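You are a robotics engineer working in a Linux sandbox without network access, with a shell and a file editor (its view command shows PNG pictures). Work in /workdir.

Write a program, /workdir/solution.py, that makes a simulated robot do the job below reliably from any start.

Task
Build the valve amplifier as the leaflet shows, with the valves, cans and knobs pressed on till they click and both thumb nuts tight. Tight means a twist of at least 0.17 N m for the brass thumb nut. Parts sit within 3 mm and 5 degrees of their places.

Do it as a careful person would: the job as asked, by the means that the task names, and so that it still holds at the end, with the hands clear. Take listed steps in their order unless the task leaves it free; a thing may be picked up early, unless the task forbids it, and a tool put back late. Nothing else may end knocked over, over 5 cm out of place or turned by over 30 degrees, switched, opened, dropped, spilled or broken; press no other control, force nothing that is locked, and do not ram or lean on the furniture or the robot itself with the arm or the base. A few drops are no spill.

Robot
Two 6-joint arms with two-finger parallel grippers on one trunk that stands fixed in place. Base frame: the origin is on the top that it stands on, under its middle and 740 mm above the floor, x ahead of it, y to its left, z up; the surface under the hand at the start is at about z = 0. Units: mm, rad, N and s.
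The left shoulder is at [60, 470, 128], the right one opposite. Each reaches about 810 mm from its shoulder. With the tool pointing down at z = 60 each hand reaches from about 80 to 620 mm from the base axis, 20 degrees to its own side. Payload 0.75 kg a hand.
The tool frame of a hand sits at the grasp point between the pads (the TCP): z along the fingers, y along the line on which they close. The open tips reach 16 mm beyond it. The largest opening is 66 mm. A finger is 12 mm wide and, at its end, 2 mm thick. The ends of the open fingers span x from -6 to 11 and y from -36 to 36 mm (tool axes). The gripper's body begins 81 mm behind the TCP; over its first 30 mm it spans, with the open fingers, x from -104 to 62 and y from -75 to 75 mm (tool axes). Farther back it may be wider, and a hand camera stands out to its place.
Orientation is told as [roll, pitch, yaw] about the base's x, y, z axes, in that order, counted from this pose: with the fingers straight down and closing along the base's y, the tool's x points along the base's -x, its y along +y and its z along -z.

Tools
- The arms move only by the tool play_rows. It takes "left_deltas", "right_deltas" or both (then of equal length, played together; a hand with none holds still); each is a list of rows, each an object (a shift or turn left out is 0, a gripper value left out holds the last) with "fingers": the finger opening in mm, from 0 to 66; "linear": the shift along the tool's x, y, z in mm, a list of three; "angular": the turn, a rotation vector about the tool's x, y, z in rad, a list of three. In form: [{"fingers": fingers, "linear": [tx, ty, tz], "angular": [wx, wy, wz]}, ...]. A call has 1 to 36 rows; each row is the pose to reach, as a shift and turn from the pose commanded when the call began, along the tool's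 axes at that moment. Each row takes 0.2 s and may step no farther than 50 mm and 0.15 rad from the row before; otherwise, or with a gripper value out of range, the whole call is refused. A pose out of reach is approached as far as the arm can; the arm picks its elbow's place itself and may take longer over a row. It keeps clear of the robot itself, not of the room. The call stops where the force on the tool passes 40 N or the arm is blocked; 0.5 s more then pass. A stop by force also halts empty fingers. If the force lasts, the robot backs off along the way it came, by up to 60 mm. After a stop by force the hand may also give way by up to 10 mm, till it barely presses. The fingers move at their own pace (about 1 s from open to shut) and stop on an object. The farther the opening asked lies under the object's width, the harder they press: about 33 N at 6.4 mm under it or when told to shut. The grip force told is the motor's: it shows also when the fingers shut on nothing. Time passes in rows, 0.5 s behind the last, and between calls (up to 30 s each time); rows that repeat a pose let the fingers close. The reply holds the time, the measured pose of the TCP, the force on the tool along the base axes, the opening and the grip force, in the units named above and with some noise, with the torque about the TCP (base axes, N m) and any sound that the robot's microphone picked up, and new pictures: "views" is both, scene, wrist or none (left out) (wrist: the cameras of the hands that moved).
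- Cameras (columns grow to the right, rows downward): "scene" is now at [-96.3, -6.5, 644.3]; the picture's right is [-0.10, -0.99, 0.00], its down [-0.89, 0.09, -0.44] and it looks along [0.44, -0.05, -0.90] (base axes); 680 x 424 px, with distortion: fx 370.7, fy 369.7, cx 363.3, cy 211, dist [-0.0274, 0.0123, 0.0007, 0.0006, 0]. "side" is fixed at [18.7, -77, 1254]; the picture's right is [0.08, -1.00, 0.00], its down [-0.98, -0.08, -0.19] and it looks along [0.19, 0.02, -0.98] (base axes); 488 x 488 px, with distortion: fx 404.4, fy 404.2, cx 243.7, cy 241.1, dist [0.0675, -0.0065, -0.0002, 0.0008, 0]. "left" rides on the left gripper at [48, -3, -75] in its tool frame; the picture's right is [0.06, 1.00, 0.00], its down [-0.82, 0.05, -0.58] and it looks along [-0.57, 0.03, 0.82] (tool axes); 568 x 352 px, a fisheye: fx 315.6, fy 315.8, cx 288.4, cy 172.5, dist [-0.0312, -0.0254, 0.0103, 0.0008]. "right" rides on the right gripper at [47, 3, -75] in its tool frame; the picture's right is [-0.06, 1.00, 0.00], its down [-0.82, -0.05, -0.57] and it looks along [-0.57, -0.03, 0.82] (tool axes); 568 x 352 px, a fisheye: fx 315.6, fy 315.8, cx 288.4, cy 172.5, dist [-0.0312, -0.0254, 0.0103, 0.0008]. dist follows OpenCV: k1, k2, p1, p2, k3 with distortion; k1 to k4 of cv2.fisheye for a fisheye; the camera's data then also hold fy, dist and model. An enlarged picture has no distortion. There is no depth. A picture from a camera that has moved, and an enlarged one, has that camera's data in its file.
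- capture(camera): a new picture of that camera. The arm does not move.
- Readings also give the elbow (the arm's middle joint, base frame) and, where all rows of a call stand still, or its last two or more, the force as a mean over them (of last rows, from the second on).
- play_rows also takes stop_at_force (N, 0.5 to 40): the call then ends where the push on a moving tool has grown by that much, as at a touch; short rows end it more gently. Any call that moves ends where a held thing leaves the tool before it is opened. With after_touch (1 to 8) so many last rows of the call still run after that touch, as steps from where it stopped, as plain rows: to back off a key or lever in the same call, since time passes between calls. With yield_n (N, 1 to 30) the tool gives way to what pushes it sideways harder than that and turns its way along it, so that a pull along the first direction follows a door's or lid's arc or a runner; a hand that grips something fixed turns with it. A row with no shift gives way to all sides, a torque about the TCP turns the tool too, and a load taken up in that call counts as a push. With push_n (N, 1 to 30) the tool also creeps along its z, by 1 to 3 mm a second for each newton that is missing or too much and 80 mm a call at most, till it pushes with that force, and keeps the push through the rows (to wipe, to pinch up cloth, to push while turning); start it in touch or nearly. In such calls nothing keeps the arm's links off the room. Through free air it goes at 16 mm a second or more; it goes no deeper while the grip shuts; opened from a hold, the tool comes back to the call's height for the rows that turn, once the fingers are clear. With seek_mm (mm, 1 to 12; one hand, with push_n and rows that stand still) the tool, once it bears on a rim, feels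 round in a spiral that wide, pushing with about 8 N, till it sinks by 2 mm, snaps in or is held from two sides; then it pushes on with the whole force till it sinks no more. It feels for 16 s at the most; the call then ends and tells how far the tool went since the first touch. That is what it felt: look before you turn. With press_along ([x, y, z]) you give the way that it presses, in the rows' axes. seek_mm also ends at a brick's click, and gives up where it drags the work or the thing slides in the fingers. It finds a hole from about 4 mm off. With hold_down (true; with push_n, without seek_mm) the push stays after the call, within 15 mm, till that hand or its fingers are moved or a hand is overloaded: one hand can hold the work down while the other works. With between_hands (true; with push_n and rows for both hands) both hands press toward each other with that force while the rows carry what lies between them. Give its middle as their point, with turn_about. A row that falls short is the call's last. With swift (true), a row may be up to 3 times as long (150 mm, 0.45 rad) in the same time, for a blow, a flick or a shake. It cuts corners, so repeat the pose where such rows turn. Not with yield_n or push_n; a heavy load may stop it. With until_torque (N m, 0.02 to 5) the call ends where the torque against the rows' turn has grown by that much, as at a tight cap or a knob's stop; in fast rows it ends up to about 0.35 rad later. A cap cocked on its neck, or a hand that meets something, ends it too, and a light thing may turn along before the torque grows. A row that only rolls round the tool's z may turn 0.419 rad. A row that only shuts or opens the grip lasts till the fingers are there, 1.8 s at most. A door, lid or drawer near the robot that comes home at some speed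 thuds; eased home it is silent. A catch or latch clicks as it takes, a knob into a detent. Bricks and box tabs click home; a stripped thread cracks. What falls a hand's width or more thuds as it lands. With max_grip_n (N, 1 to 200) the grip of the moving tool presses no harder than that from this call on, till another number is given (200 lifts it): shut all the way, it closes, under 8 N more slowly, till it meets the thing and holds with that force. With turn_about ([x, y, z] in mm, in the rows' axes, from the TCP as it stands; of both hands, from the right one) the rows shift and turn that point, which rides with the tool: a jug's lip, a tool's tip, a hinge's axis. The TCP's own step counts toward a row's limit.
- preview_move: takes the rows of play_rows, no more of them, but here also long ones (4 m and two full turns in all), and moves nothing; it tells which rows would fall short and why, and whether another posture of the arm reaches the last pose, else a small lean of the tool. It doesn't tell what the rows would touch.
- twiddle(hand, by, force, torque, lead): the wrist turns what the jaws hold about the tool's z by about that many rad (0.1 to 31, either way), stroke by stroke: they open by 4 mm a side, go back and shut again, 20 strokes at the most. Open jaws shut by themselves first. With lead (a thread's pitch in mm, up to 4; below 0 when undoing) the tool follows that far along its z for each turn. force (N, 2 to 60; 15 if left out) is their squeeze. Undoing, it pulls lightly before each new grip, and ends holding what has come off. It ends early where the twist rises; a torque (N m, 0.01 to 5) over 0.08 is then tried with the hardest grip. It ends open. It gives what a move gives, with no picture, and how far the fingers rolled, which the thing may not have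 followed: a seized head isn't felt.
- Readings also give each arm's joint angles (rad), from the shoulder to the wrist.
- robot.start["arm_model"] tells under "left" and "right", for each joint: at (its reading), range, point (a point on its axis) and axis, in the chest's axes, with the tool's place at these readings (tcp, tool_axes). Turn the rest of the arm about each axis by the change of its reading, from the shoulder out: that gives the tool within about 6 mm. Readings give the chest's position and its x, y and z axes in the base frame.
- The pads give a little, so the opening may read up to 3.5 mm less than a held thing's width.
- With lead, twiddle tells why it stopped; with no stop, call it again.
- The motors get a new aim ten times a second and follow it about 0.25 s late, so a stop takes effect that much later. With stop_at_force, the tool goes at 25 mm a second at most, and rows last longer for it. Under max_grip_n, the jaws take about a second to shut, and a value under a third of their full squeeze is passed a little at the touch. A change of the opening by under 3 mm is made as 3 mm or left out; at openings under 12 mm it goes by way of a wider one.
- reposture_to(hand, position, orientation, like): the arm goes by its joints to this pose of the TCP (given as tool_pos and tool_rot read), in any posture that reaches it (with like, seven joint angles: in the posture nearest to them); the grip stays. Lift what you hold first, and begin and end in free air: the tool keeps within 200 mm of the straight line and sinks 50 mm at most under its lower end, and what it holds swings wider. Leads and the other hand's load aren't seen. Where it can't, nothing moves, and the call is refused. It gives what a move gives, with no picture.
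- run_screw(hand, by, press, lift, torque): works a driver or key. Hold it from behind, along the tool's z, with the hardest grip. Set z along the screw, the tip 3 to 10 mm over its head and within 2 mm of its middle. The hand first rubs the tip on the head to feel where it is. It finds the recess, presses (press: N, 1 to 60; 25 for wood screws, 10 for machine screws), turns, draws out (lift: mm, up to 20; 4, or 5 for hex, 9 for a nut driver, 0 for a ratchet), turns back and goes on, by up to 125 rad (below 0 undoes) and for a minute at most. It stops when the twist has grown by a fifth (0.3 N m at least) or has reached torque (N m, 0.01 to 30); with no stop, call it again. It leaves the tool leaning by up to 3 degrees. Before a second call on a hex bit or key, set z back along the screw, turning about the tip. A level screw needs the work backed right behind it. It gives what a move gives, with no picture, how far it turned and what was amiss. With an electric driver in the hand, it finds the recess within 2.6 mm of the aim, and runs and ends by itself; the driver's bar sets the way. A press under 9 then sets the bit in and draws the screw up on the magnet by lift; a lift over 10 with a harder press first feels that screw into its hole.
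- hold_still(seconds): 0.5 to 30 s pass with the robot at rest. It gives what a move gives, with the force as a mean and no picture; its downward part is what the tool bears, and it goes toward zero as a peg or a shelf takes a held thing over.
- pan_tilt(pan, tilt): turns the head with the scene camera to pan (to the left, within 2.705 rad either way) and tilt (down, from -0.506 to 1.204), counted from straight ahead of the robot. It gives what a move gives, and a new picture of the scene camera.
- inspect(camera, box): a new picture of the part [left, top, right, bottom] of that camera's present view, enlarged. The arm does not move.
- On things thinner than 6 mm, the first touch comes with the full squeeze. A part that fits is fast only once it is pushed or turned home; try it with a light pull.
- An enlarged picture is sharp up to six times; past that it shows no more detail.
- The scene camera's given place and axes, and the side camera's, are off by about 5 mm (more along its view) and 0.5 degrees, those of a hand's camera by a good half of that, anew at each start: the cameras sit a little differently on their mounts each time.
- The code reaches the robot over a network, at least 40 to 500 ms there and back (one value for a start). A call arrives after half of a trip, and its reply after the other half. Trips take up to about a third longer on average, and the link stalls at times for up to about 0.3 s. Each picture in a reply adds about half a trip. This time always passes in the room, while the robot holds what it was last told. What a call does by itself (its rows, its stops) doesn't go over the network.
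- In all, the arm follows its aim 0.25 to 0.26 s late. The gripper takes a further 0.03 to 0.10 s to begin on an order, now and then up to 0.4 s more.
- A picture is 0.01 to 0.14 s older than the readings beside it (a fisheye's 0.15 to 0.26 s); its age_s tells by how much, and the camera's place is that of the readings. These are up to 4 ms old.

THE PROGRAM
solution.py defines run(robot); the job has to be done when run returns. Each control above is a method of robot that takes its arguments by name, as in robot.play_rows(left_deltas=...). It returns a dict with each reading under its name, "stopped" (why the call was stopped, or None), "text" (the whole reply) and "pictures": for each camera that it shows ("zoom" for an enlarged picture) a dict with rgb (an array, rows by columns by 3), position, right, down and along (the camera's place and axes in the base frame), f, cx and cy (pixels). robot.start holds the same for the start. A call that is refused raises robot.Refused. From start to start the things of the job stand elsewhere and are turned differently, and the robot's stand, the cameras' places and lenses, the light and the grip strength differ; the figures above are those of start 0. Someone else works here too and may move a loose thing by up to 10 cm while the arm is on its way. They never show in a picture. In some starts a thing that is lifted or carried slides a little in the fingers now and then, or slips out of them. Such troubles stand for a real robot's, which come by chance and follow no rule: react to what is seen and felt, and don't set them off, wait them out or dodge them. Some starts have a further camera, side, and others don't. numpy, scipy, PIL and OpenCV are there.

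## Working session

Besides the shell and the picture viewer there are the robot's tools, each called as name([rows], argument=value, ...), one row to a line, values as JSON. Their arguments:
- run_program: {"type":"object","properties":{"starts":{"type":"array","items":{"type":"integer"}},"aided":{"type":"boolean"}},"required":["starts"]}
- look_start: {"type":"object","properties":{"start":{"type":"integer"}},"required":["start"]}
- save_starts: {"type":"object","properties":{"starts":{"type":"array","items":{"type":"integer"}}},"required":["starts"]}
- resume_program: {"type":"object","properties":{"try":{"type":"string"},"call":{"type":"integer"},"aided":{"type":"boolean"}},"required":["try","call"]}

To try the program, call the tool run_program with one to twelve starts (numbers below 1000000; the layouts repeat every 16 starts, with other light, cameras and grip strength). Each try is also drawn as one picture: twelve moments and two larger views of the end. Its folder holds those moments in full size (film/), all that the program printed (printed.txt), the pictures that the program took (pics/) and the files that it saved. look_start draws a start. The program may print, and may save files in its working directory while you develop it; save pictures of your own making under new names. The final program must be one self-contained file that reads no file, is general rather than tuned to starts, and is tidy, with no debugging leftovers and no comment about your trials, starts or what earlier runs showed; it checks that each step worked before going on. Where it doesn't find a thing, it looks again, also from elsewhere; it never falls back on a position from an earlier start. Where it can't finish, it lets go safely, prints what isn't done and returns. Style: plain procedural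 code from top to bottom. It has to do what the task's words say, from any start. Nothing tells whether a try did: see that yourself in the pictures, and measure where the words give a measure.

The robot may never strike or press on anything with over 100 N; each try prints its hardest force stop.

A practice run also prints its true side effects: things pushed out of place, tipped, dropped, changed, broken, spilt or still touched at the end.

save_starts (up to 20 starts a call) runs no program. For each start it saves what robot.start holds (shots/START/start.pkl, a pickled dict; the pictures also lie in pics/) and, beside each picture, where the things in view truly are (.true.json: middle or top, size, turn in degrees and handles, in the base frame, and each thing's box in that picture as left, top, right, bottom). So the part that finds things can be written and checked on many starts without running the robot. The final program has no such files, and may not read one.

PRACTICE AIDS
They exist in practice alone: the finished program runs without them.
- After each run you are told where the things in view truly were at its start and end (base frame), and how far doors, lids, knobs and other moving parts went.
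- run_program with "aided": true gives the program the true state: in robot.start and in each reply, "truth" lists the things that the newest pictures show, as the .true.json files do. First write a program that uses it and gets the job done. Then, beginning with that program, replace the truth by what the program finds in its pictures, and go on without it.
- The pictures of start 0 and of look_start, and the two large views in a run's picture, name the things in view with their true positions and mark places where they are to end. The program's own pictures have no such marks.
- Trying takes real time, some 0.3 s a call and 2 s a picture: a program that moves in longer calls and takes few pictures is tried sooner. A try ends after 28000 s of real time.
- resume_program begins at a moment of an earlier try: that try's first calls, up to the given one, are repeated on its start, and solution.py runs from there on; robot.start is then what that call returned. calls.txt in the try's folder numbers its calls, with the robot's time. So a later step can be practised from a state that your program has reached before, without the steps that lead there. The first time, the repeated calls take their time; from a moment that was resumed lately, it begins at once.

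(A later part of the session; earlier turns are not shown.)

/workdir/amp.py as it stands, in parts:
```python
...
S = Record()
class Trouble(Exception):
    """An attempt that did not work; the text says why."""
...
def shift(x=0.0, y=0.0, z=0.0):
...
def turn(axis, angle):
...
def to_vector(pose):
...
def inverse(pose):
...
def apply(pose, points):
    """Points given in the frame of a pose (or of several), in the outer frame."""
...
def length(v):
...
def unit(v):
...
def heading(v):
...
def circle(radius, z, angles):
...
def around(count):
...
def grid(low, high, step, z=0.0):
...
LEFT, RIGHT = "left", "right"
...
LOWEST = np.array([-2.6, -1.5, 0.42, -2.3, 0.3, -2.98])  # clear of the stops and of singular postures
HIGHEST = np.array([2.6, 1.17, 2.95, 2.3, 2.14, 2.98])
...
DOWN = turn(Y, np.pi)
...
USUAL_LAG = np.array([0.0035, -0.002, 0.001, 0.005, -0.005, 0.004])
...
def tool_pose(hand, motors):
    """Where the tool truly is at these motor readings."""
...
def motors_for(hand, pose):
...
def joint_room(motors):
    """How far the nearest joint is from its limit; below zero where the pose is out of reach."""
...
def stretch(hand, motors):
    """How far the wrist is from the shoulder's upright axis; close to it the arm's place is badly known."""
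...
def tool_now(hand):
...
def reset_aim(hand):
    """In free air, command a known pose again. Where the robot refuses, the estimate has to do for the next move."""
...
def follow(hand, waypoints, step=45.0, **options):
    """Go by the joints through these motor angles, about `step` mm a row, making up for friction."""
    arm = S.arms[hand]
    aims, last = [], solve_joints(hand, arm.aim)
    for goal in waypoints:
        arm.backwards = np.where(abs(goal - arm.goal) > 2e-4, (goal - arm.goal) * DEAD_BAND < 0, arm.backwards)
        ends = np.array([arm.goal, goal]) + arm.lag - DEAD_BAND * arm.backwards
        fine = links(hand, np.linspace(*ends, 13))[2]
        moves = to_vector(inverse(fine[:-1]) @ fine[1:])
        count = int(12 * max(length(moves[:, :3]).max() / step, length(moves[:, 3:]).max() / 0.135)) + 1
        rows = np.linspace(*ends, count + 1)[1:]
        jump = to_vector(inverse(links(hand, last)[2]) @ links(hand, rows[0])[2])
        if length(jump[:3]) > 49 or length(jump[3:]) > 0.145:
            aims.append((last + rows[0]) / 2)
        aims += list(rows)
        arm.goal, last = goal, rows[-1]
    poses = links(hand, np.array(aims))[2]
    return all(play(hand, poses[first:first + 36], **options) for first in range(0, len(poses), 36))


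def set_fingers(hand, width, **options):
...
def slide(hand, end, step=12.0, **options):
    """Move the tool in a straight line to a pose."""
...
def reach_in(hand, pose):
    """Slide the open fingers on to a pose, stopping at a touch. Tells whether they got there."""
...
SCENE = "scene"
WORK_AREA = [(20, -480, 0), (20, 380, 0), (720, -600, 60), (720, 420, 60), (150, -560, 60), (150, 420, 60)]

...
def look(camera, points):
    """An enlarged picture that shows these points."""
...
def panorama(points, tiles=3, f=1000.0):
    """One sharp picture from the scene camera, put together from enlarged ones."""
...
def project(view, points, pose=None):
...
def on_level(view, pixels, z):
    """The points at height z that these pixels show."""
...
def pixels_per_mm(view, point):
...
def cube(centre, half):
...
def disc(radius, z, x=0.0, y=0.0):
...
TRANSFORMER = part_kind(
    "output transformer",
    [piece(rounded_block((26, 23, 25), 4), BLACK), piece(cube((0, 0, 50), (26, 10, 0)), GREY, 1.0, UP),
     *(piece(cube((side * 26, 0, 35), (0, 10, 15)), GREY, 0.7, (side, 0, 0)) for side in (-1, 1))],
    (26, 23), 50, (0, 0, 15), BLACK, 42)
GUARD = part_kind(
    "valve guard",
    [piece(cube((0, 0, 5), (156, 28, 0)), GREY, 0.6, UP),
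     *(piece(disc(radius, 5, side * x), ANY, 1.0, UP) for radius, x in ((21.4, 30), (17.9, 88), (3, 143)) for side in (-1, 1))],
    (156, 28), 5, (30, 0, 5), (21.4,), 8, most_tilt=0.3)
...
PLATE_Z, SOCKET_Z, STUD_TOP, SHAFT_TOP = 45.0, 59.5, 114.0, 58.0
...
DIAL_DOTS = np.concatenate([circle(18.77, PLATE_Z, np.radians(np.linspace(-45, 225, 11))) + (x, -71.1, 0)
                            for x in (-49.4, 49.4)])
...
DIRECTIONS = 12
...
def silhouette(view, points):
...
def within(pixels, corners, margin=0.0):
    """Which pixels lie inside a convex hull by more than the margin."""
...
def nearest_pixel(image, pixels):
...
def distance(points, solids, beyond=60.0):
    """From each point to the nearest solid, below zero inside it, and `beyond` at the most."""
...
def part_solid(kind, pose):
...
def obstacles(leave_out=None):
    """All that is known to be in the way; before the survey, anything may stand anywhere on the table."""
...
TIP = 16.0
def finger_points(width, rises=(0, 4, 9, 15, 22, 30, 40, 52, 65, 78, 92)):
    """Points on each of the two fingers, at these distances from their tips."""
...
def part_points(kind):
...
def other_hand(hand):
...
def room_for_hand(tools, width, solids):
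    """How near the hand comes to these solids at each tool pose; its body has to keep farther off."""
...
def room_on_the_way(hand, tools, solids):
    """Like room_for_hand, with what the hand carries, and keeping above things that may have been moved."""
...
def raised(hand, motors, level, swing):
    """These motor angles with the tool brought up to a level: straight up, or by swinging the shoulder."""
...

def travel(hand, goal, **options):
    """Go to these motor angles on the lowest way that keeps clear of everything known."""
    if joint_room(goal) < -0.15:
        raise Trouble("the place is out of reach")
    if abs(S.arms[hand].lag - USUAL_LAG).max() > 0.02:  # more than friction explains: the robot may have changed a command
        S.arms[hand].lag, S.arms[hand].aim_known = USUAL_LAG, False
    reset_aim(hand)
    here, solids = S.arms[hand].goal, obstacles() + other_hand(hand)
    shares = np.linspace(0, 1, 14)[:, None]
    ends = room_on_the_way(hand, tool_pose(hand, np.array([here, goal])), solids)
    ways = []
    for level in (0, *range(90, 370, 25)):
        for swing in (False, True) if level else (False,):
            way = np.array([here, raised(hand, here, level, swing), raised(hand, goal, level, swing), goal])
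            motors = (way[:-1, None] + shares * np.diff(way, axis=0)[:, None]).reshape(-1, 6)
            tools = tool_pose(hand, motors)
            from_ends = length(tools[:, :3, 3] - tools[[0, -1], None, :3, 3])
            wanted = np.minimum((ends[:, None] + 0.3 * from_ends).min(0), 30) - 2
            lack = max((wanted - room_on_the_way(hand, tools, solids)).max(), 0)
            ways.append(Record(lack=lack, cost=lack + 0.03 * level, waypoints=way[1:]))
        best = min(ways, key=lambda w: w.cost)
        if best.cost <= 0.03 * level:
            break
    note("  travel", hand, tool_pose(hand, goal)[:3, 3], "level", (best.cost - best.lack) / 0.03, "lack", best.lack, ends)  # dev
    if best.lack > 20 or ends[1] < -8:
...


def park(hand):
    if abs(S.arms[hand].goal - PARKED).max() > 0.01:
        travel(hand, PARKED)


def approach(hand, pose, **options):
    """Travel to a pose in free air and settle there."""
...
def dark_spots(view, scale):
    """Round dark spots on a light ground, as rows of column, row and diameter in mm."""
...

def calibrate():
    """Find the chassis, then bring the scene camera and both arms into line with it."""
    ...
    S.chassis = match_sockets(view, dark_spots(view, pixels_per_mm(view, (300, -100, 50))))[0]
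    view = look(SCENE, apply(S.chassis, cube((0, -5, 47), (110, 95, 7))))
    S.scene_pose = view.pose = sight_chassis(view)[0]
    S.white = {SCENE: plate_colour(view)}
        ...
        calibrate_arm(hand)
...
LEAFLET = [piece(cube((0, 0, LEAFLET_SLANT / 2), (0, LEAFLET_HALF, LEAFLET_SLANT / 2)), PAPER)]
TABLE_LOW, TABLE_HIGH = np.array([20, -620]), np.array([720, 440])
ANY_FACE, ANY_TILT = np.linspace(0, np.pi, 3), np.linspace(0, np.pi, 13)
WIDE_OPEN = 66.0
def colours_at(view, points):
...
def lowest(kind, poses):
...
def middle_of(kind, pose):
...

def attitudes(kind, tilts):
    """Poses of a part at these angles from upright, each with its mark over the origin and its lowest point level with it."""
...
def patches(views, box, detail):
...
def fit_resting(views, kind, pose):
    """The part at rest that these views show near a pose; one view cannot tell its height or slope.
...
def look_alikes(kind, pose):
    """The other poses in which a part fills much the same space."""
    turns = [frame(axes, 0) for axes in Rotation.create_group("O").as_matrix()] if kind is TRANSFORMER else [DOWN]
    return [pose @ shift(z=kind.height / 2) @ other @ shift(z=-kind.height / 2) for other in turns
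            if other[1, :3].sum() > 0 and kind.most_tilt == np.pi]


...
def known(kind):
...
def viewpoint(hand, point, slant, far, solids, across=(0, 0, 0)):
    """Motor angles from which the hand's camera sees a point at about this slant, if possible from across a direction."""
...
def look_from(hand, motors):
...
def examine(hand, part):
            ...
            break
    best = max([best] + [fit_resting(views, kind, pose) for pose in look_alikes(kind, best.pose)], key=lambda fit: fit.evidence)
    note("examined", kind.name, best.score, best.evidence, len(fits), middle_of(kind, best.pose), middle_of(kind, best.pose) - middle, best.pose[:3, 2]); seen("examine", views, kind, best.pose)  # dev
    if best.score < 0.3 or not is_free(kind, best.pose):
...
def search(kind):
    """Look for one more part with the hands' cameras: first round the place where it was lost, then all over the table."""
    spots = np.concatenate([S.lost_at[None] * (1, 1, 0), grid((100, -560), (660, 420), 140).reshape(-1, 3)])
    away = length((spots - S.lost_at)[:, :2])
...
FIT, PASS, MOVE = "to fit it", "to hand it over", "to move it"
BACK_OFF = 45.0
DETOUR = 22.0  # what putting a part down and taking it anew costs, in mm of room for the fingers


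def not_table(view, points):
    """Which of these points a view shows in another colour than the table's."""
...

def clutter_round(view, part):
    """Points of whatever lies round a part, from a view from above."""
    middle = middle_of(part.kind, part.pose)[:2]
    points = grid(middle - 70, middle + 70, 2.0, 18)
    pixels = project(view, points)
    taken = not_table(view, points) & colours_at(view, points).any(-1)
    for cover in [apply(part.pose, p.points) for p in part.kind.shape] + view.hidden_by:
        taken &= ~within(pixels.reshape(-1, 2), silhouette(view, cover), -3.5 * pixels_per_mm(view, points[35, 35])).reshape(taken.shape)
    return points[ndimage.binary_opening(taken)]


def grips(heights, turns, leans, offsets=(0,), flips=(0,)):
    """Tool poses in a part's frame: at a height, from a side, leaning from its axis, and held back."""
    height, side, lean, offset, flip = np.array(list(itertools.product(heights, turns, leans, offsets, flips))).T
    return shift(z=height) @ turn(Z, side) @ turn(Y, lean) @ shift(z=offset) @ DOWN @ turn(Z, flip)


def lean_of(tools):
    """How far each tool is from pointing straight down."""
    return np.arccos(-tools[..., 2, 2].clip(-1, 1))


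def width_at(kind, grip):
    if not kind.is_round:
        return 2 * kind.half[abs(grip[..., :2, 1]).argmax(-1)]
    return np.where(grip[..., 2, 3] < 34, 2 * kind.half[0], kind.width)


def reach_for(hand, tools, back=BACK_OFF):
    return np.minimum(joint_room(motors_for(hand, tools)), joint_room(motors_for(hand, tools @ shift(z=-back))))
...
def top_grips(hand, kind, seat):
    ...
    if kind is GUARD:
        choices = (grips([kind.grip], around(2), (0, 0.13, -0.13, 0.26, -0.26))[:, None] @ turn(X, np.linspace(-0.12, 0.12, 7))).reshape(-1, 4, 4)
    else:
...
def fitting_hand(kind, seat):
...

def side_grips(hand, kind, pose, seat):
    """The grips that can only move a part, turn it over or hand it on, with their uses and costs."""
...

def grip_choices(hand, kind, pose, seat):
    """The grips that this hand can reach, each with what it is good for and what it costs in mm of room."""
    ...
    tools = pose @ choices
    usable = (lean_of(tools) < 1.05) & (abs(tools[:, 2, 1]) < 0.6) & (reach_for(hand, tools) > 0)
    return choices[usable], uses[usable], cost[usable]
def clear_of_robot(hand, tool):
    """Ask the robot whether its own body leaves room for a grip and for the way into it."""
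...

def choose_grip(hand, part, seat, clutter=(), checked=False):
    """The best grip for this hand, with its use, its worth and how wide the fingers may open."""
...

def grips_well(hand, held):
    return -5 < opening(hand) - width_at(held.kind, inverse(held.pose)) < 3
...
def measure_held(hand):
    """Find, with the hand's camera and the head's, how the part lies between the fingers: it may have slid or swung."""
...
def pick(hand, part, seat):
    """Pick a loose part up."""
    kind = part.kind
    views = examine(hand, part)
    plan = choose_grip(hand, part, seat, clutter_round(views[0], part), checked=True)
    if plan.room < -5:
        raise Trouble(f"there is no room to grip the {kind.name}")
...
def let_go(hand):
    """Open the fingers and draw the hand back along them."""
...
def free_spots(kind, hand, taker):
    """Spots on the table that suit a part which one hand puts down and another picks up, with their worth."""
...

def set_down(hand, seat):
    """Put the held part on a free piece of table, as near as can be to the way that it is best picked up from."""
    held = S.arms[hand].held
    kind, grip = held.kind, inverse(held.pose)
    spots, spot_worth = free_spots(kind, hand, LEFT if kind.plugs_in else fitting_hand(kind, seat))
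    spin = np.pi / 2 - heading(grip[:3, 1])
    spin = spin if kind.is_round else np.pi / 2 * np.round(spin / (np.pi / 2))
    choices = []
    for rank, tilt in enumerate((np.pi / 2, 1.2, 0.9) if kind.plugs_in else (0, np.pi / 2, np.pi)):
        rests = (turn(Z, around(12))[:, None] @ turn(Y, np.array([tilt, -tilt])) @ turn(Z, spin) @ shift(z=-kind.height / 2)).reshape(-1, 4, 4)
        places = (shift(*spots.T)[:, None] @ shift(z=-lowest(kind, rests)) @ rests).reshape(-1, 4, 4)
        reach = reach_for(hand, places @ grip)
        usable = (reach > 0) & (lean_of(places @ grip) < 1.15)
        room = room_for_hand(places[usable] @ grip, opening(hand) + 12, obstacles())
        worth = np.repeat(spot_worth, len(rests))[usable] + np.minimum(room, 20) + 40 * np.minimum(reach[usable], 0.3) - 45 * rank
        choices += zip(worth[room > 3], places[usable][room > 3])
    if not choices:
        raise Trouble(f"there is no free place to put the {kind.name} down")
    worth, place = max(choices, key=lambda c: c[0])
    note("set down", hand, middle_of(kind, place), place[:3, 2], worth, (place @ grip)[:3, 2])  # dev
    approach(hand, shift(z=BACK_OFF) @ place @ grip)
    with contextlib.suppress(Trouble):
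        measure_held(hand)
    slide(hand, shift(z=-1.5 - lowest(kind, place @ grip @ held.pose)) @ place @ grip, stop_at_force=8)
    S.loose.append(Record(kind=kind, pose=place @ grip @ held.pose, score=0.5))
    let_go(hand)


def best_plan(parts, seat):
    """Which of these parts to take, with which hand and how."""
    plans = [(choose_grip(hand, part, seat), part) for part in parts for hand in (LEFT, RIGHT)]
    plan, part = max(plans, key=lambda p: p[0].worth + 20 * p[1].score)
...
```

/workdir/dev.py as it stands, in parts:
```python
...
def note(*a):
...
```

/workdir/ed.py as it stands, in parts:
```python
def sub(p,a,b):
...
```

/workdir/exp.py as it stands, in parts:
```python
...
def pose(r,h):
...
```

resume_program(try="033_start53", call=119)

```text
start 53: the program ran to its end; ended at 256 s after 10 calls; force stops 0; side effects: amp iron0 is still touched; picture: runs/035_start53/film.png
truly, at the start (base frame, mm): amplifier chassis middle [210.0, -101.0, 57.0], turned -91.0 degrees; valve guard middle [457.0, -76.0, 19.0], turned -95.0 degrees; output transformer middle [626.0, -389.0, 25.0], turned -75.0 degrees; valve shield middle [325.0, -391.0, 33.0], turned 114.0 degrees; guard spacer middle [268.0, -506.0, 26.0], turned 168.0 degrees; output transformer middle [516.0, -438.0, 25.0], turned 0.0 degrees; valve shield middle [394.0, -426.0, 33.0], turned -89.0 degrees; guard spacer middle [140.0, -325.0, 26.0], turned 101.0 degrees; rectifier valve middle [483.0, 144.0, 50.0], turned 104.0 degrees; capacitor can middle [426.0, 325.0, 15.0], turned 180.0 degrees; capacitor can middle [117.0, 171.0, 15.0], turned -88.0 degrees; input valve middle [248.0, 327.0, 15.0], turned 72.0 degrees; input valve middle [365.0, 344.0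, 15.0], turned 131.0 degrees; power valve middle [554.0, 221.0, 15.0], turned 46.0 degrees; power valve middle [217.0, 129.0, 15.0], turned -47.0 degrees; brass thumb nut middle [346.0, -181.0, 7.0], turned 111.0 degrees
truly, at the end (base frame, mm): amplifier chassis middle [210.0, -101.0, 57.0], turned -91.0 degrees; valve guard middle [457.0, -76.0, 19.0], turned -95.0 degrees; output transformer middle [584.0, -388.0, 40.0], turned -75.0 degrees; valve shield middle [325.0, -391.0, 33.0], turned 114.0 degrees; guard spacer middle [268.0, -506.0, 26.0], turned 168.0 degrees; output transformer middle [273.0, 18.0, 70.0], turned -91.0 degrees; valve shield middle [394.0, -426.0, 33.0], turned -89.0 degrees; guard spacer middle [140.0, -325.0, 26.0], turned 101.0 degrees; rectifier valve middle [483.0, 144.0, 50.0], turned 104.0 degrees; capacitor can middle [426.0, 325.0, 15.0], turned 180.0 degrees; capacitor can middle [117.0, 171.0, 15.0], turned -88.0 degrees; input valve middle [248.0, 327.0, 15.0], turned 72.0 degrees; input valve middle [365.0, 344.0, 15.0], turned 131.0 degrees; power valve middle [554.0, 221.0, 15.0], turned 46.0 degrees; power valve middle [217.0, 129.0, 15.0], turned -47.0 degrees; brass thumb nut middle [346.0, -181.0, 7.0], turned 111.0 degrees
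reset None [ 614.93 -386.58   80.38] [0.08 0.91 0.63 0.18 1.64 1.43] [0.08 0.9  0.62 0.18 1.64 1.43] 572.9942302145653 [-10.2, -1.6, -6.2]
slow swing None [ 616.91 -385.19  127.57] [0.08 0.83 0.62 0.18 1.64 1.44] [0.08 0.8  0.62 0.18 1.64 1.43] 558.9805068719356 [8.0, -0.2, -4.4]
back None [ 615.64 -384.77   85.07] [0.08 0.9  0.63 0.18 1.63 1.44] [0.08 0.9  0.62 0.18 1.64 1.43] 571.3808958676157 [1.6, 0.2, -1.6]
inward stopped in row 3 (right hand): the arm was blocked; the commanded pose is now the measured one [ 579.28 -386.51   43.89] [0.09 0.85 0.87 0.18 1.58 1.42] [0.09 0.85 0.87 0.18 1.58 1.42] 561.7305915780621 [-9.2, -1.7, -5.0]
swing None [ 585.02 -384.23  135.84] [0.09 0.68 0.87 0.18 1.58 1.43] [0.09 0.65 0.87 0.18 1.58 1.42] 534.224242629166 [4.1, 0.4, -6.1]
back None [ 615.32 -389.58   84.66] [0.08 0.9  0.63 0.17 1.64 1.43] [0.08 0.9  0.62 0.18 1.64 1.43] 571.8487292422035 [-11.1, -0.4, -5.4]
inward2 stopped in row 4 (right hand): the arm was blocked; the commanded pose is now the measured one [ 579.09 -385.14   55.18] [0.09 0.88 0.77 0.18 1.68 1.45] [0.09 0.88 0.77 0.18 1.68 1.45] 568.9290470357674 [-7.3, -1.0, -4.5]
```

View /workdir/v/a.png

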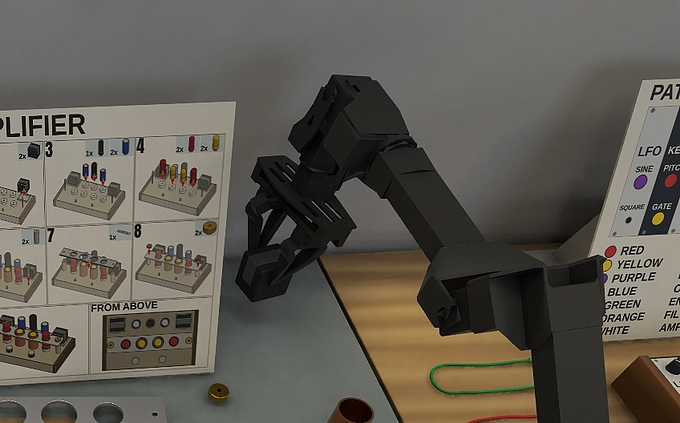

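```bash
cd /workdir; cat > p1.py <<'E'
from ed import sub
# heavy things at full stretch
sub('30','''        count = int(12 * max(length(moves[:, :3]).max() / step, length(moves[:, 3:]).max() / 0.135)) + 1
''','''        pace = step
        if arm.held and arm.held.kind is TRANSFORMER:  # at full stretch the shoulder lifts this load only slowly
            pace = min(step, np.interp(stretch(hand, ends).max(), (490, 560), (30, 7)))
        count = int(12 * max(length(moves[:, :3]).max() / pace, length(moves[:, 3:]).max() / 0.135)) + 1
''')
# travel
s=open('src/48_world.py').read()
a=s.index('def travel('); b=s.index('def park(')
s=s[:a]+'''def ways_between(hand, here, goal):
    """Lists of postures from one to another, the plainest first, each with what it costs in mm of room."""
    yield [here, here, goal, goal], 0.0
    for level, swing in itertools.product(range(90, 370, 25), (False, True)):
        yield [here, raised(hand, here, level, swing), raised(hand, goal, level, swing), goal], 0.03 * level
    random = np.random.default_rng(S.attempts)
    for level in random.uniform(90, 300, 120):
        up, down = raised(hand, here, level, False), raised(hand, goal, level, False)
        aside = np.clip(up + random.uniform(0, 1, 6) * (down - up) + random.normal(0, 0.25, 6), LOWEST, HIGHEST)
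        yield [here, up, aside, down, goal], 14.0


def travel(hand, goal, **options):
    """Go to these motor angles on the plainest way that keeps clear of everything known."""
    if joint_room(goal) < -0.15:
        raise Trouble("the place is out of reach")
    if abs(S.arms[hand].lag - USUAL_LAG).max() > 0.02:  # more than friction explains: the robot may have changed a command
        S.arms[hand].lag, S.arms[hand].aim_known = USUAL_LAG, False
    reset_aim(hand)
    here, solids = S.arms[hand].goal, obstacles() + other_hand(hand)
    ends = room_on_the_way(hand, tool_pose(hand, np.array([here, goal])), solids)
    best = Record(cost=np.inf)
    for way, cost in ways_between(hand, here, goal):
        if best.cost <= cost:
            break
        tools = tool_pose(hand, np.concatenate([np.linspace(a, b, 14) for a, b in zip(way, way[1:])]))
        room = room_on_the_way(hand, tools, solids)
        from_ends = length(tools[:, :3, 3] - tools[[0, -1], None, :3, 3])
        wanted = np.minimum((ends[:, None] + 0.3 * from_ends).min(0), 30) - 2
        touch = max((np.minimum(wanted - 20, 0) - room).max(), 0)
        cost += max((wanted - room).max(), 0) + 5 * touch
        if cost < best.cost:
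            best = Record(cost=cost, touch=touch, waypoints=way[1:])
    note("  travel", hand, tool_pose(hand, goal)[:3, 3], "cost", best.cost, "touch", best.touch, len(best.waypoints), ends)  # dev
    if best.touch > 0 or ends[1] < -8:
        raise Trouble("there is no clear way for the hand")
    if not follow(hand, [*best.waypoints, goal], 30.0 if S.arms[hand].held else 45.0, **options):
        raise Trouble("the hand was stopped on its way")


'''+s[b:]
open('src/48_world.py','w').write(s)

# finding
sub('40','WORK_AREA = [(20, -480, 0), (20, 380, 0),','WORK_AREA = [(-50, -400, 0), (-50, 380, 0),')
sub('55','np.array([20, -620])','np.array([-50, -620])')
sub('55','grid((100, -560), (660, 420), 140)','grid((-40, -560), (660, 420), 140)')
sub('55','''    """The other poses in which a part fills much the same space."""
''','''    """The other poses in which a part's body fills much the same space."""
    middle = shift(z=body_height(kind))
''')
sub('55','''    return [pose @ shift(z=kind.height / 2) @ other @ shift(z=-kind.height / 2) for other in turns
            if other[1, :3].sum() > 0 and kind.most_tilt == np.pi]
''','''    return [pose @ middle @ other @ inverse(middle) for other in turns if other[1, :3].sum() > 0 and kind.most_tilt == np.pi]


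def pins_shown(views, part):
    """For a lying part with a plug: the share of edges along it where its pins should be, summed over the views."""
    if not part.kind.plugs_in or abs(part.pose[2, 2]) > 0.8:
        return 0.0
    pins, total = np.concatenate([disc(radius, z) for radius in (2, 4, 6) for z in (4, 7, 10)]), 0.0
    for view in patches(views, apply(part.pose, cube((0, 0, 7), 20)), 4.0):
        along = np.diff(project(view, apply(part.pose, [(0, 0, 0), (0, 0, 10)])), axis=0)[0]
        across = round((heading(along) / np.pi + 0.5) * DIRECTIONS) % DIRECTIONS
        total += view.edges[across][nearest_pixel(view.tint, project(view, apply(part.pose, pins)))].mean()
    return total
''')
sub('55','''def attitudes(kind, tilts):''','''def body_height(kind):
    """How far up a part the middle of its main piece is."""
    heights = kind.shape[0].points[:, 2]
    return (heights.min() + heights.max()) / 2


def attitudes(kind, tilts):''')
sub('55','''    best = max([best] + [fit_resting(views, kind, pose) for pose in look_alikes(kind, best.pose)], key=lambda fit: fit.evidence)
''','''    fits = [best] + [fit_resting(views, kind, pose) for pose in look_alikes(kind, best.pose)]
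    best = max(fits, key=lambda fit: fit.evidence + 15 * pins_shown(views, fit))
''')
sub('50','''def calibrate():''','''def look_at_chassis():
    return look(SCENE, apply(S.chassis, cube((0, -5, 47), (110, 95, 7))))


def follow_chassis():
    """Bring the chassis's pose up to date from the dots round its dials, in case it has been pushed."""
    view = look_at_chassis()
    spots = dark_spots(view, pixels_per_mm(view, S.chassis[:3, 3]))
    seen = cKDTree(apply(inverse(S.chassis), on_level(view, spots[spots[:, 2] < 5, :2], PLATE_Z)))

    def gaps(changes):
        x, y, yaw = np.transpose(changes)
        return seen.query(apply(shift(x, y) @ turn(Z, yaw / 100), DIAL_DOTS), distance_upper_bound=2.0)[0].clip(0, 2)

    changes = np.array(list(itertools.product(range(-25, 26), range(-25, 26), np.arange(-12, 12.1, 1.5))))
    change = least_squares(gaps, changes[gaps(changes).sum(1).argmin()], loss="cauchy", f_scale=0.5).x
    note("chassis", change, (gaps(change) < 0.7).sum(), (gaps(0 * change) < 0.7).sum())  # dev
    if (gaps(change) < 0.7).sum() >= 14 and length(change) > 1:
        S.chassis = S.chassis @ shift(*change[:2]) @ turn(Z, change[2] / 100)


def calibrate():''')
sub('50','''    view = look(SCENE, apply(S.chassis, cube((0, -5, 47), (110, 95, 7))))
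    S.scene_pose = view.pose''','''    view = look_at_chassis()
    S.scene_pose = view.pose''')
sub('55','''        park(hand)
    view = panorama(WORK_AREA)
''','''        park(hand)
    follow_chassis()
    view = panorama(WORK_AREA)
''')

# picking
s=open('src/60_pick.py').read()
a=s.index('def clutter_round('); b=s.index('def grips(')
s=s[:a]+'''def clutter_round(view, part):
    """From a view from above, a map of how far each place round a part is from anything else; below zero on it."""
    corner = middle_of(part.kind, part.pose)[:2] - 240
    points = grid(corner, corner + 480, 2.0, 18)
    pixels, scale = project(view, points).reshape(-1, 2), pixels_per_mm(view, part.pose[:3, 3])
    taken = not_table(view, points) & colours_at(view, points).any(-1)
    for cover in [apply(part.pose, p.points) for p in part.kind.shape] + view.hidden_by:
        taken &= ~within(pixels, silhouette(view, cover), -3.5 * scale).reshape(taken.shape)
    taken = ndimage.binary_opening(taken)
    return Record(corner=corner, gaps=2 * (ndimage.distance_transform_edt(~taken) - ndimage.distance_transform_edt(taken)) - 3)


def from_clutter(points, clutter):
    """How far points are from the things on such a map, all taken to be as high as the valves' rack."""
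    cells = np.clip((points[..., :2] - clutter.corner) / 2 + 0.5, 0, len(clutter.gaps) - 1).astype(int)
    return np.maximum(clutter.gaps[cells[..., 0], cells[..., 1]].clip(-8, 30), points[..., 2] - RACK_TOP)


def room_to_grip(tools, width, solids):
    """Like room_for_hand, but the fingertips also have to stay above the table."""
    tips = apply(tools, finger_points(width, (0,)).reshape(-1, 3))
    return np.minimum(room_for_hand(tools, width, solids), 20 * (tips[..., 2].min(-1) - 1.5))


def gap_to_grip(tools, width, clutter):
    return from_clutter(apply(tools, finger_points(width).reshape(-1, 3)), clutter).min(-1)


'''+s[b:]
a=s.index('def side_grips('); b=s.index('def grip_choices(')
s=s[:a]+'''def releases(kind, grip):
    """How a part in this grip (or in several) can be left on the table: for each face that it can rest on, its pose
    there, the poses from which it falls on that face, and their costs; infinite where the hand has no room."""
    quarters = np.array((1, -1) if kind.plugs_in else (0, 2) if kind is GUARD else (0, 1, -1, 2))
    faces = quarters if kind.most_tilt == np.pi else np.fmod(quarters, 2)  # a tube is the same either way up
    standing = np.arctan2(2 * kind.half.min(), kind.height)
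    shares = np.linspace(-0.5, 0.5, 7)
    tilts = np.pi / 2 * quarters[:, None] + np.where(quarters % 2, np.pi / 2 - standing, standing)[:, None] * shares
    spin = np.pi / 2 - heading(grip[..., None, None, :3, 1])
    spun = turn(Z, spin if kind.is_round else np.pi / 2 * np.round(spin / (np.pi / 2))) @ shift(z=-kind.height / 2)
    rests, poses = (shift(z=-lowest(kind, p)) @ p for p in (turn(Y, np.pi / 2 * faces[:, None]) @ spun, turn(Y, tilts) @ spun))
    tools = poses @ grip[..., None, None, :, :]
    cost = DETOUR * (abs(faces[:, None]) * (not kind.plugs_in) + abs(shares))
    return rests[..., 0, :, :], poses, np.where((room_to_grip(tools, kind.width, []) > 0) & (lean_of(tools) < 1.15), cost, np.inf)


def side_grips(hand, kind, pose, seat):
    """The grips that can only move a part, turn it over or hand it on, with their uses and costs."""
    sides = heading(pose[2, :2]) + around(32) if kind.is_round else around(4)
    if kind.plugs_in:
        leans = (0.8, 0.95, 1.17, 1.37, np.pi / 2, 1.77, 1.97, 2.2, 2.35, 2.8)
        choices = grips(np.arange(21, kind.height - 14, 5.0), sides, leans, (6, 10), (0, np.pi))
        lean, height = lean_of(choices), choices[:, 2, 3]
        passes = (height < kind.height - 41) & (lean > 1.3) & (lean < 2.4) & (hand == LEFT and seat is not None)
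        cost = 6 * lean_of(pose @ choices) + 5 * abs(np.cos(lean)) + np.where(passes, 0.05 * height, DETOUR)
        return choices, np.where(passes, PASS, MOVE), cost
    heights = body_height(kind) + max(kind.height / 2 - 16, 3) * np.array((-1, 0, 1))
    choices = grips(heights, (0,), np.linspace(0.2 * np.pi, np.pi, 17), (6, 9, 12, 14), (0, np.pi))
    shallow = apply(inverse(choices), (0, 0, body_height(kind)))[:, 2]
    cost = np.tile(DETOUR + releases(kind, choices)[2].min((1, 2)) + 0.8 * np.maximum(shallow - 8, 0), len(sides))
    choices = (turn(Z, sides)[:, None] @ choices).reshape(-1, 4, 4)
    return choices, np.full(len(choices), MOVE), cost + 6 * lean_of(pose @ choices)


'''+s[b:]
a=s.index('def choose_grip('); b=s.index('def grips_well(')
s=s[:a]+'''def choose_grip(hand, part, seat, clutter=None):
    """The best grip for this hand, with its use, its worth and how wide the fingers may open."""
    choices, uses, cost = grip_choices(hand, part.kind, part.pose, seat)
    if not len(choices):
        return Record(hand=hand, worth=-np.inf, room=-np.inf, gap=-np.inf)
    tools, widths, solids = part.pose @ choices, width_at(part.kind, choices), obstacles(part)
    motors, reach, (room, gap) = motors_for(hand, tools), reach_for(hand, tools), np.zeros((2, len(choices)))
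    for width in np.unique(widths):
        alike = widths == width
        room[alike] = room_to_grip(tools[alike], width + 8, solids)
        gap[alike] = np.minimum(room[alike], gap_to_grip(tools[alike], width + 8, clutter) if clutter else 20)
    for tried in S.tried_grips:
        cost = cost + 15 * np.exp(-(length(to_vector(inverse(tried) @ tools) / (20, 20, 20, 0.4, 0.4, 0.4))) ** 2)
    if part.kind is TRANSFORMER:
        cost = cost + 0.15 * np.maximum(stretch(hand, motors) - 500, 0)
    worth = (np.minimum(gap, 7) + 1.5 * np.minimum(gap, 0) + 3 * np.minimum(room, 0) - cost - 20 * np.maximum(0.25 - reach, 0)
             - 0.3 * abs(motors - S.arms[hand].goal).sum(1))
    ranked = np.argsort(-worth)[:30]
    best = next((index for index in ranked if not clutter or clear_of_robot(hand, tools[index])), ranked[0])
    note("  grip", hand, uses[best], choices[best][2, 3], "lean", lean_of(choices[best]), lean_of(tools[best]), "room", room[best], gap[best], gap.max(), "cost", cost[best], "reach", reach[best], stretch(hand, motors[best])) if clutter else 0  # dev
    return Record(hand=hand, pose=choices[best], use=uses[best], worth=worth[best], room=room[best], gap=gap[best],
                  opening=min(widths[best] + 8 + np.clip(2 * gap[best] - 4, 0, 8), WIDE_OPEN))


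def plan_nudge(hand, part, clutter):
    """Where the shut fingertips can start, and which shift of them gives a part most room; None where there is no such way."""
    kind, solids = part.kind, obstacles(part)
    middle, ground = middle_of(kind, part.pose), max(lowest(kind, part.pose), 0)
    headings, steps = heading(part.pose[:2, 2]) + around(16), np.arange(0, 170, 10.0)
    ways = circle(1, 0, headings)
    outline_points = apply(part.pose, part_points(kind)) * (1, 1, 0) + (0, 0, 10 if ground < 15 else ground + 25)
    swept = outline_points + (ways[:, None] * steps[:, None])[:, :, None]
    room = np.minimum(distance(swept, solids, 25.0), from_clutter(swept, clutter) + 3).min(-1)
    gains = room - room[0, 0] + 4 * np.minimum(np.minimum.accumulate(room, 1) - min(room[0, 0], 0), 0) - 0.06 * steps
    way, height, along, across, spin = np.array(list(itertools.product(
        range(16), np.linspace(4, 1.55 * (middle[2] - ground), 3), (-0.35, 0, 0.35), (-0.3, 0, 0.3), around(4)))).T
    way = way.astype(int)
    tools = (shift(*middle[:2], ground + height) @ turn(Z, headings[way]) @ turn(Y, along) @ turn(X, across) @ turn(Z, spin)
             @ DOWN @ shift(z=-TIP))
    fingers, backs = apply(tools, finger_points(0).reshape(-1, 3)), np.zeros(len(tools))
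    for _ in range(45):
        backs += 2.0 * (distance(fingers - (backs[:, None] * ways[way])[:, None], [part_solid(kind, part.pose)]).min(-1) < 2)
    far = steps[gains.argmax(1)][way] + 3
    path = shift(*np.moveaxis((np.linspace(0, far, 5) - backs)[..., None] * ways[way], -1, 0)) @ tools
    gap = np.minimum(room_to_grip(path, 0, solids), gap_to_grip(path, 0, clutter) + 3).min(0)
    usable = (reach_for(hand, path).min(0) > 0) & (gap > -2) & (gains.max(1)[way] > 4)
    worth = (gains.max(1)[way] + 2 * np.minimum(gap, 5) - 0.3 * height - 5 * (abs(along) + abs(across))
             + np.random.default_rng(S.attempts).normal(0, 2, 16)[way])
    best = np.where(usable, worth, -np.inf).argmax()
    note("  nudge", hand, usable.sum(), "room", room[0, 0], "gain", gains.max(1)[way[best]], "way", ways[way[best]], far[best], "tip", height[best], along[best], across[best], spin[best], "gap", gap[best])  # dev
    return (path[0, best], far[best] * ways[way[best]]) if usable.any() else None


def nudge(hand, part):
    """Push a part out of a tight place with the shut fingertips. Tells whether a way to do so was found."""
    middle = middle_of(part.kind, part.pose)
    look_from(hand, viewpoint(hand, middle, 0, 330, obstacles(part)))
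    plan = plan_nudge(hand, part, clutter_round(look(hand, cube(middle, (150, 150, 0))), part))
    if plan is None:
        return False
    start, step = plan
    set_fingers(hand, 0)
    approach(hand, start @ shift(z=-BACK_OFF))
    if not reach_in(hand, start):
        raise Trouble(f"the fingers met something before they were behind the {part.kind.name}")
    slide(hand, shift(*step) @ start, stop_at_force=18)
    part.pose = shift(*(tool_now(hand) - start)[:2, 3] - 3 * unit(step)[:2]) @ part.pose
    S.lost_at, S.tried_grips = middle_of(part.kind, part.pose), []
    let_go(hand)
    return True


'''+s[b:]
a=s.index('def set_down('); b=s.index('def best_plan(')
s=s[:a]+'''def set_down(hand, seat):
    """Put the held part on a free piece of table, in the way that it is best picked up from."""
    held = S.arms[hand].held
    kind, grip = held.kind, inverse(held.pose)
    spots, spot_worth = free_spots(kind, hand, LEFT if kind.plugs_in else fitting_hand(kind, seat))
    choices = []
    for (rest, poses, cost), facing in itertools.product(zip(*releases(kind, grip)), around(8)):
        places = shift(*spots.T) @ turn(Z, facing)
        tools = places[:, None] @ poses[np.isfinite(cost)] @ grip
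        reach, room = reach_for(hand, tools), room_for_hand(tools, opening(hand) + 12, obstacles())
        worth = spot_worth[:, None] + np.minimum(room, 8) + 40 * np.minimum(reach, 0.3) - cost[np.isfinite(cost)]
        worth[(reach < 0) | (room < 0)] = -np.inf
        if np.isfinite(worth).any():
            best = np.unravel_index(worth.argmax(), worth.shape)
            part = Record(kind=kind, pose=places[best[0]] @ rest, score=0.5)
            next_grip = max(-150, *(choose_grip(taker, part, seat).worth for taker in (LEFT, RIGHT)))
            choices.append((worth[best] + next_grip, tools[best], part))
    if not choices:
        raise Trouble(f"there is no free place to put the {kind.name} down")
    worth, tool, part = max(choices, key=lambda c: c[0])
    note("set down", hand, middle_of(kind, part.pose), part.pose[:3, 2], (tool @ held.pose)[:3, 2], worth, tool[:3, 2], len(choices))  # dev
    approach(hand, shift(z=BACK_OFF) @ tool)
    with contextlib.suppress(Trouble):
        measure_held(hand)
    slide(hand, shift(z=-1.5 - lowest(kind, tool @ held.pose)) @ tool, stop_at_force=8)
    S.loose.append(part)
    S.lost_at = middle_of(kind, part.pose)
    let_go(hand)


'''+s[b:]
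open('src/60_pick.py','w').write(s)
sub('60','''    """Pick a loose part up."""''','''    """Pick a loose part up or, where it lies too tight for that, push it clear."""''')
sub('60','''    plan = choose_grip(hand, part, seat, clutter_round(views[0], part), checked=True)
''','''    plan = choose_grip(hand, part, seat, clutter_round(views[0], part))
    if plan.gap < (0 if S.tried_grips else -5) and nudge(hand, part):
        return
''')
sub('60','''BACK_OFF = 45.0
''','''BACK_OFF = 45.0
RACK_TOP = 30.0
''')
sub('60','''    usable = (lean_of(tools) < 1.05) &''','''    usable = np.isfinite(cost) & (lean_of(tools) < 1.05) &''')
sub('60','''grips([kind.grip], around(2), (0, 0.13, -0.13, 0.26, -0.26))''','''grips([kind.grip], around(2), (0, 0.13, -0.13, 0.26, -0.26))''')
E
python3 p1.py && python3 build.py && python3 -m pyflakes amp.py | grep -v "note\|seen\|snap"
```

```text
python3.13: No module named pyflakes
```

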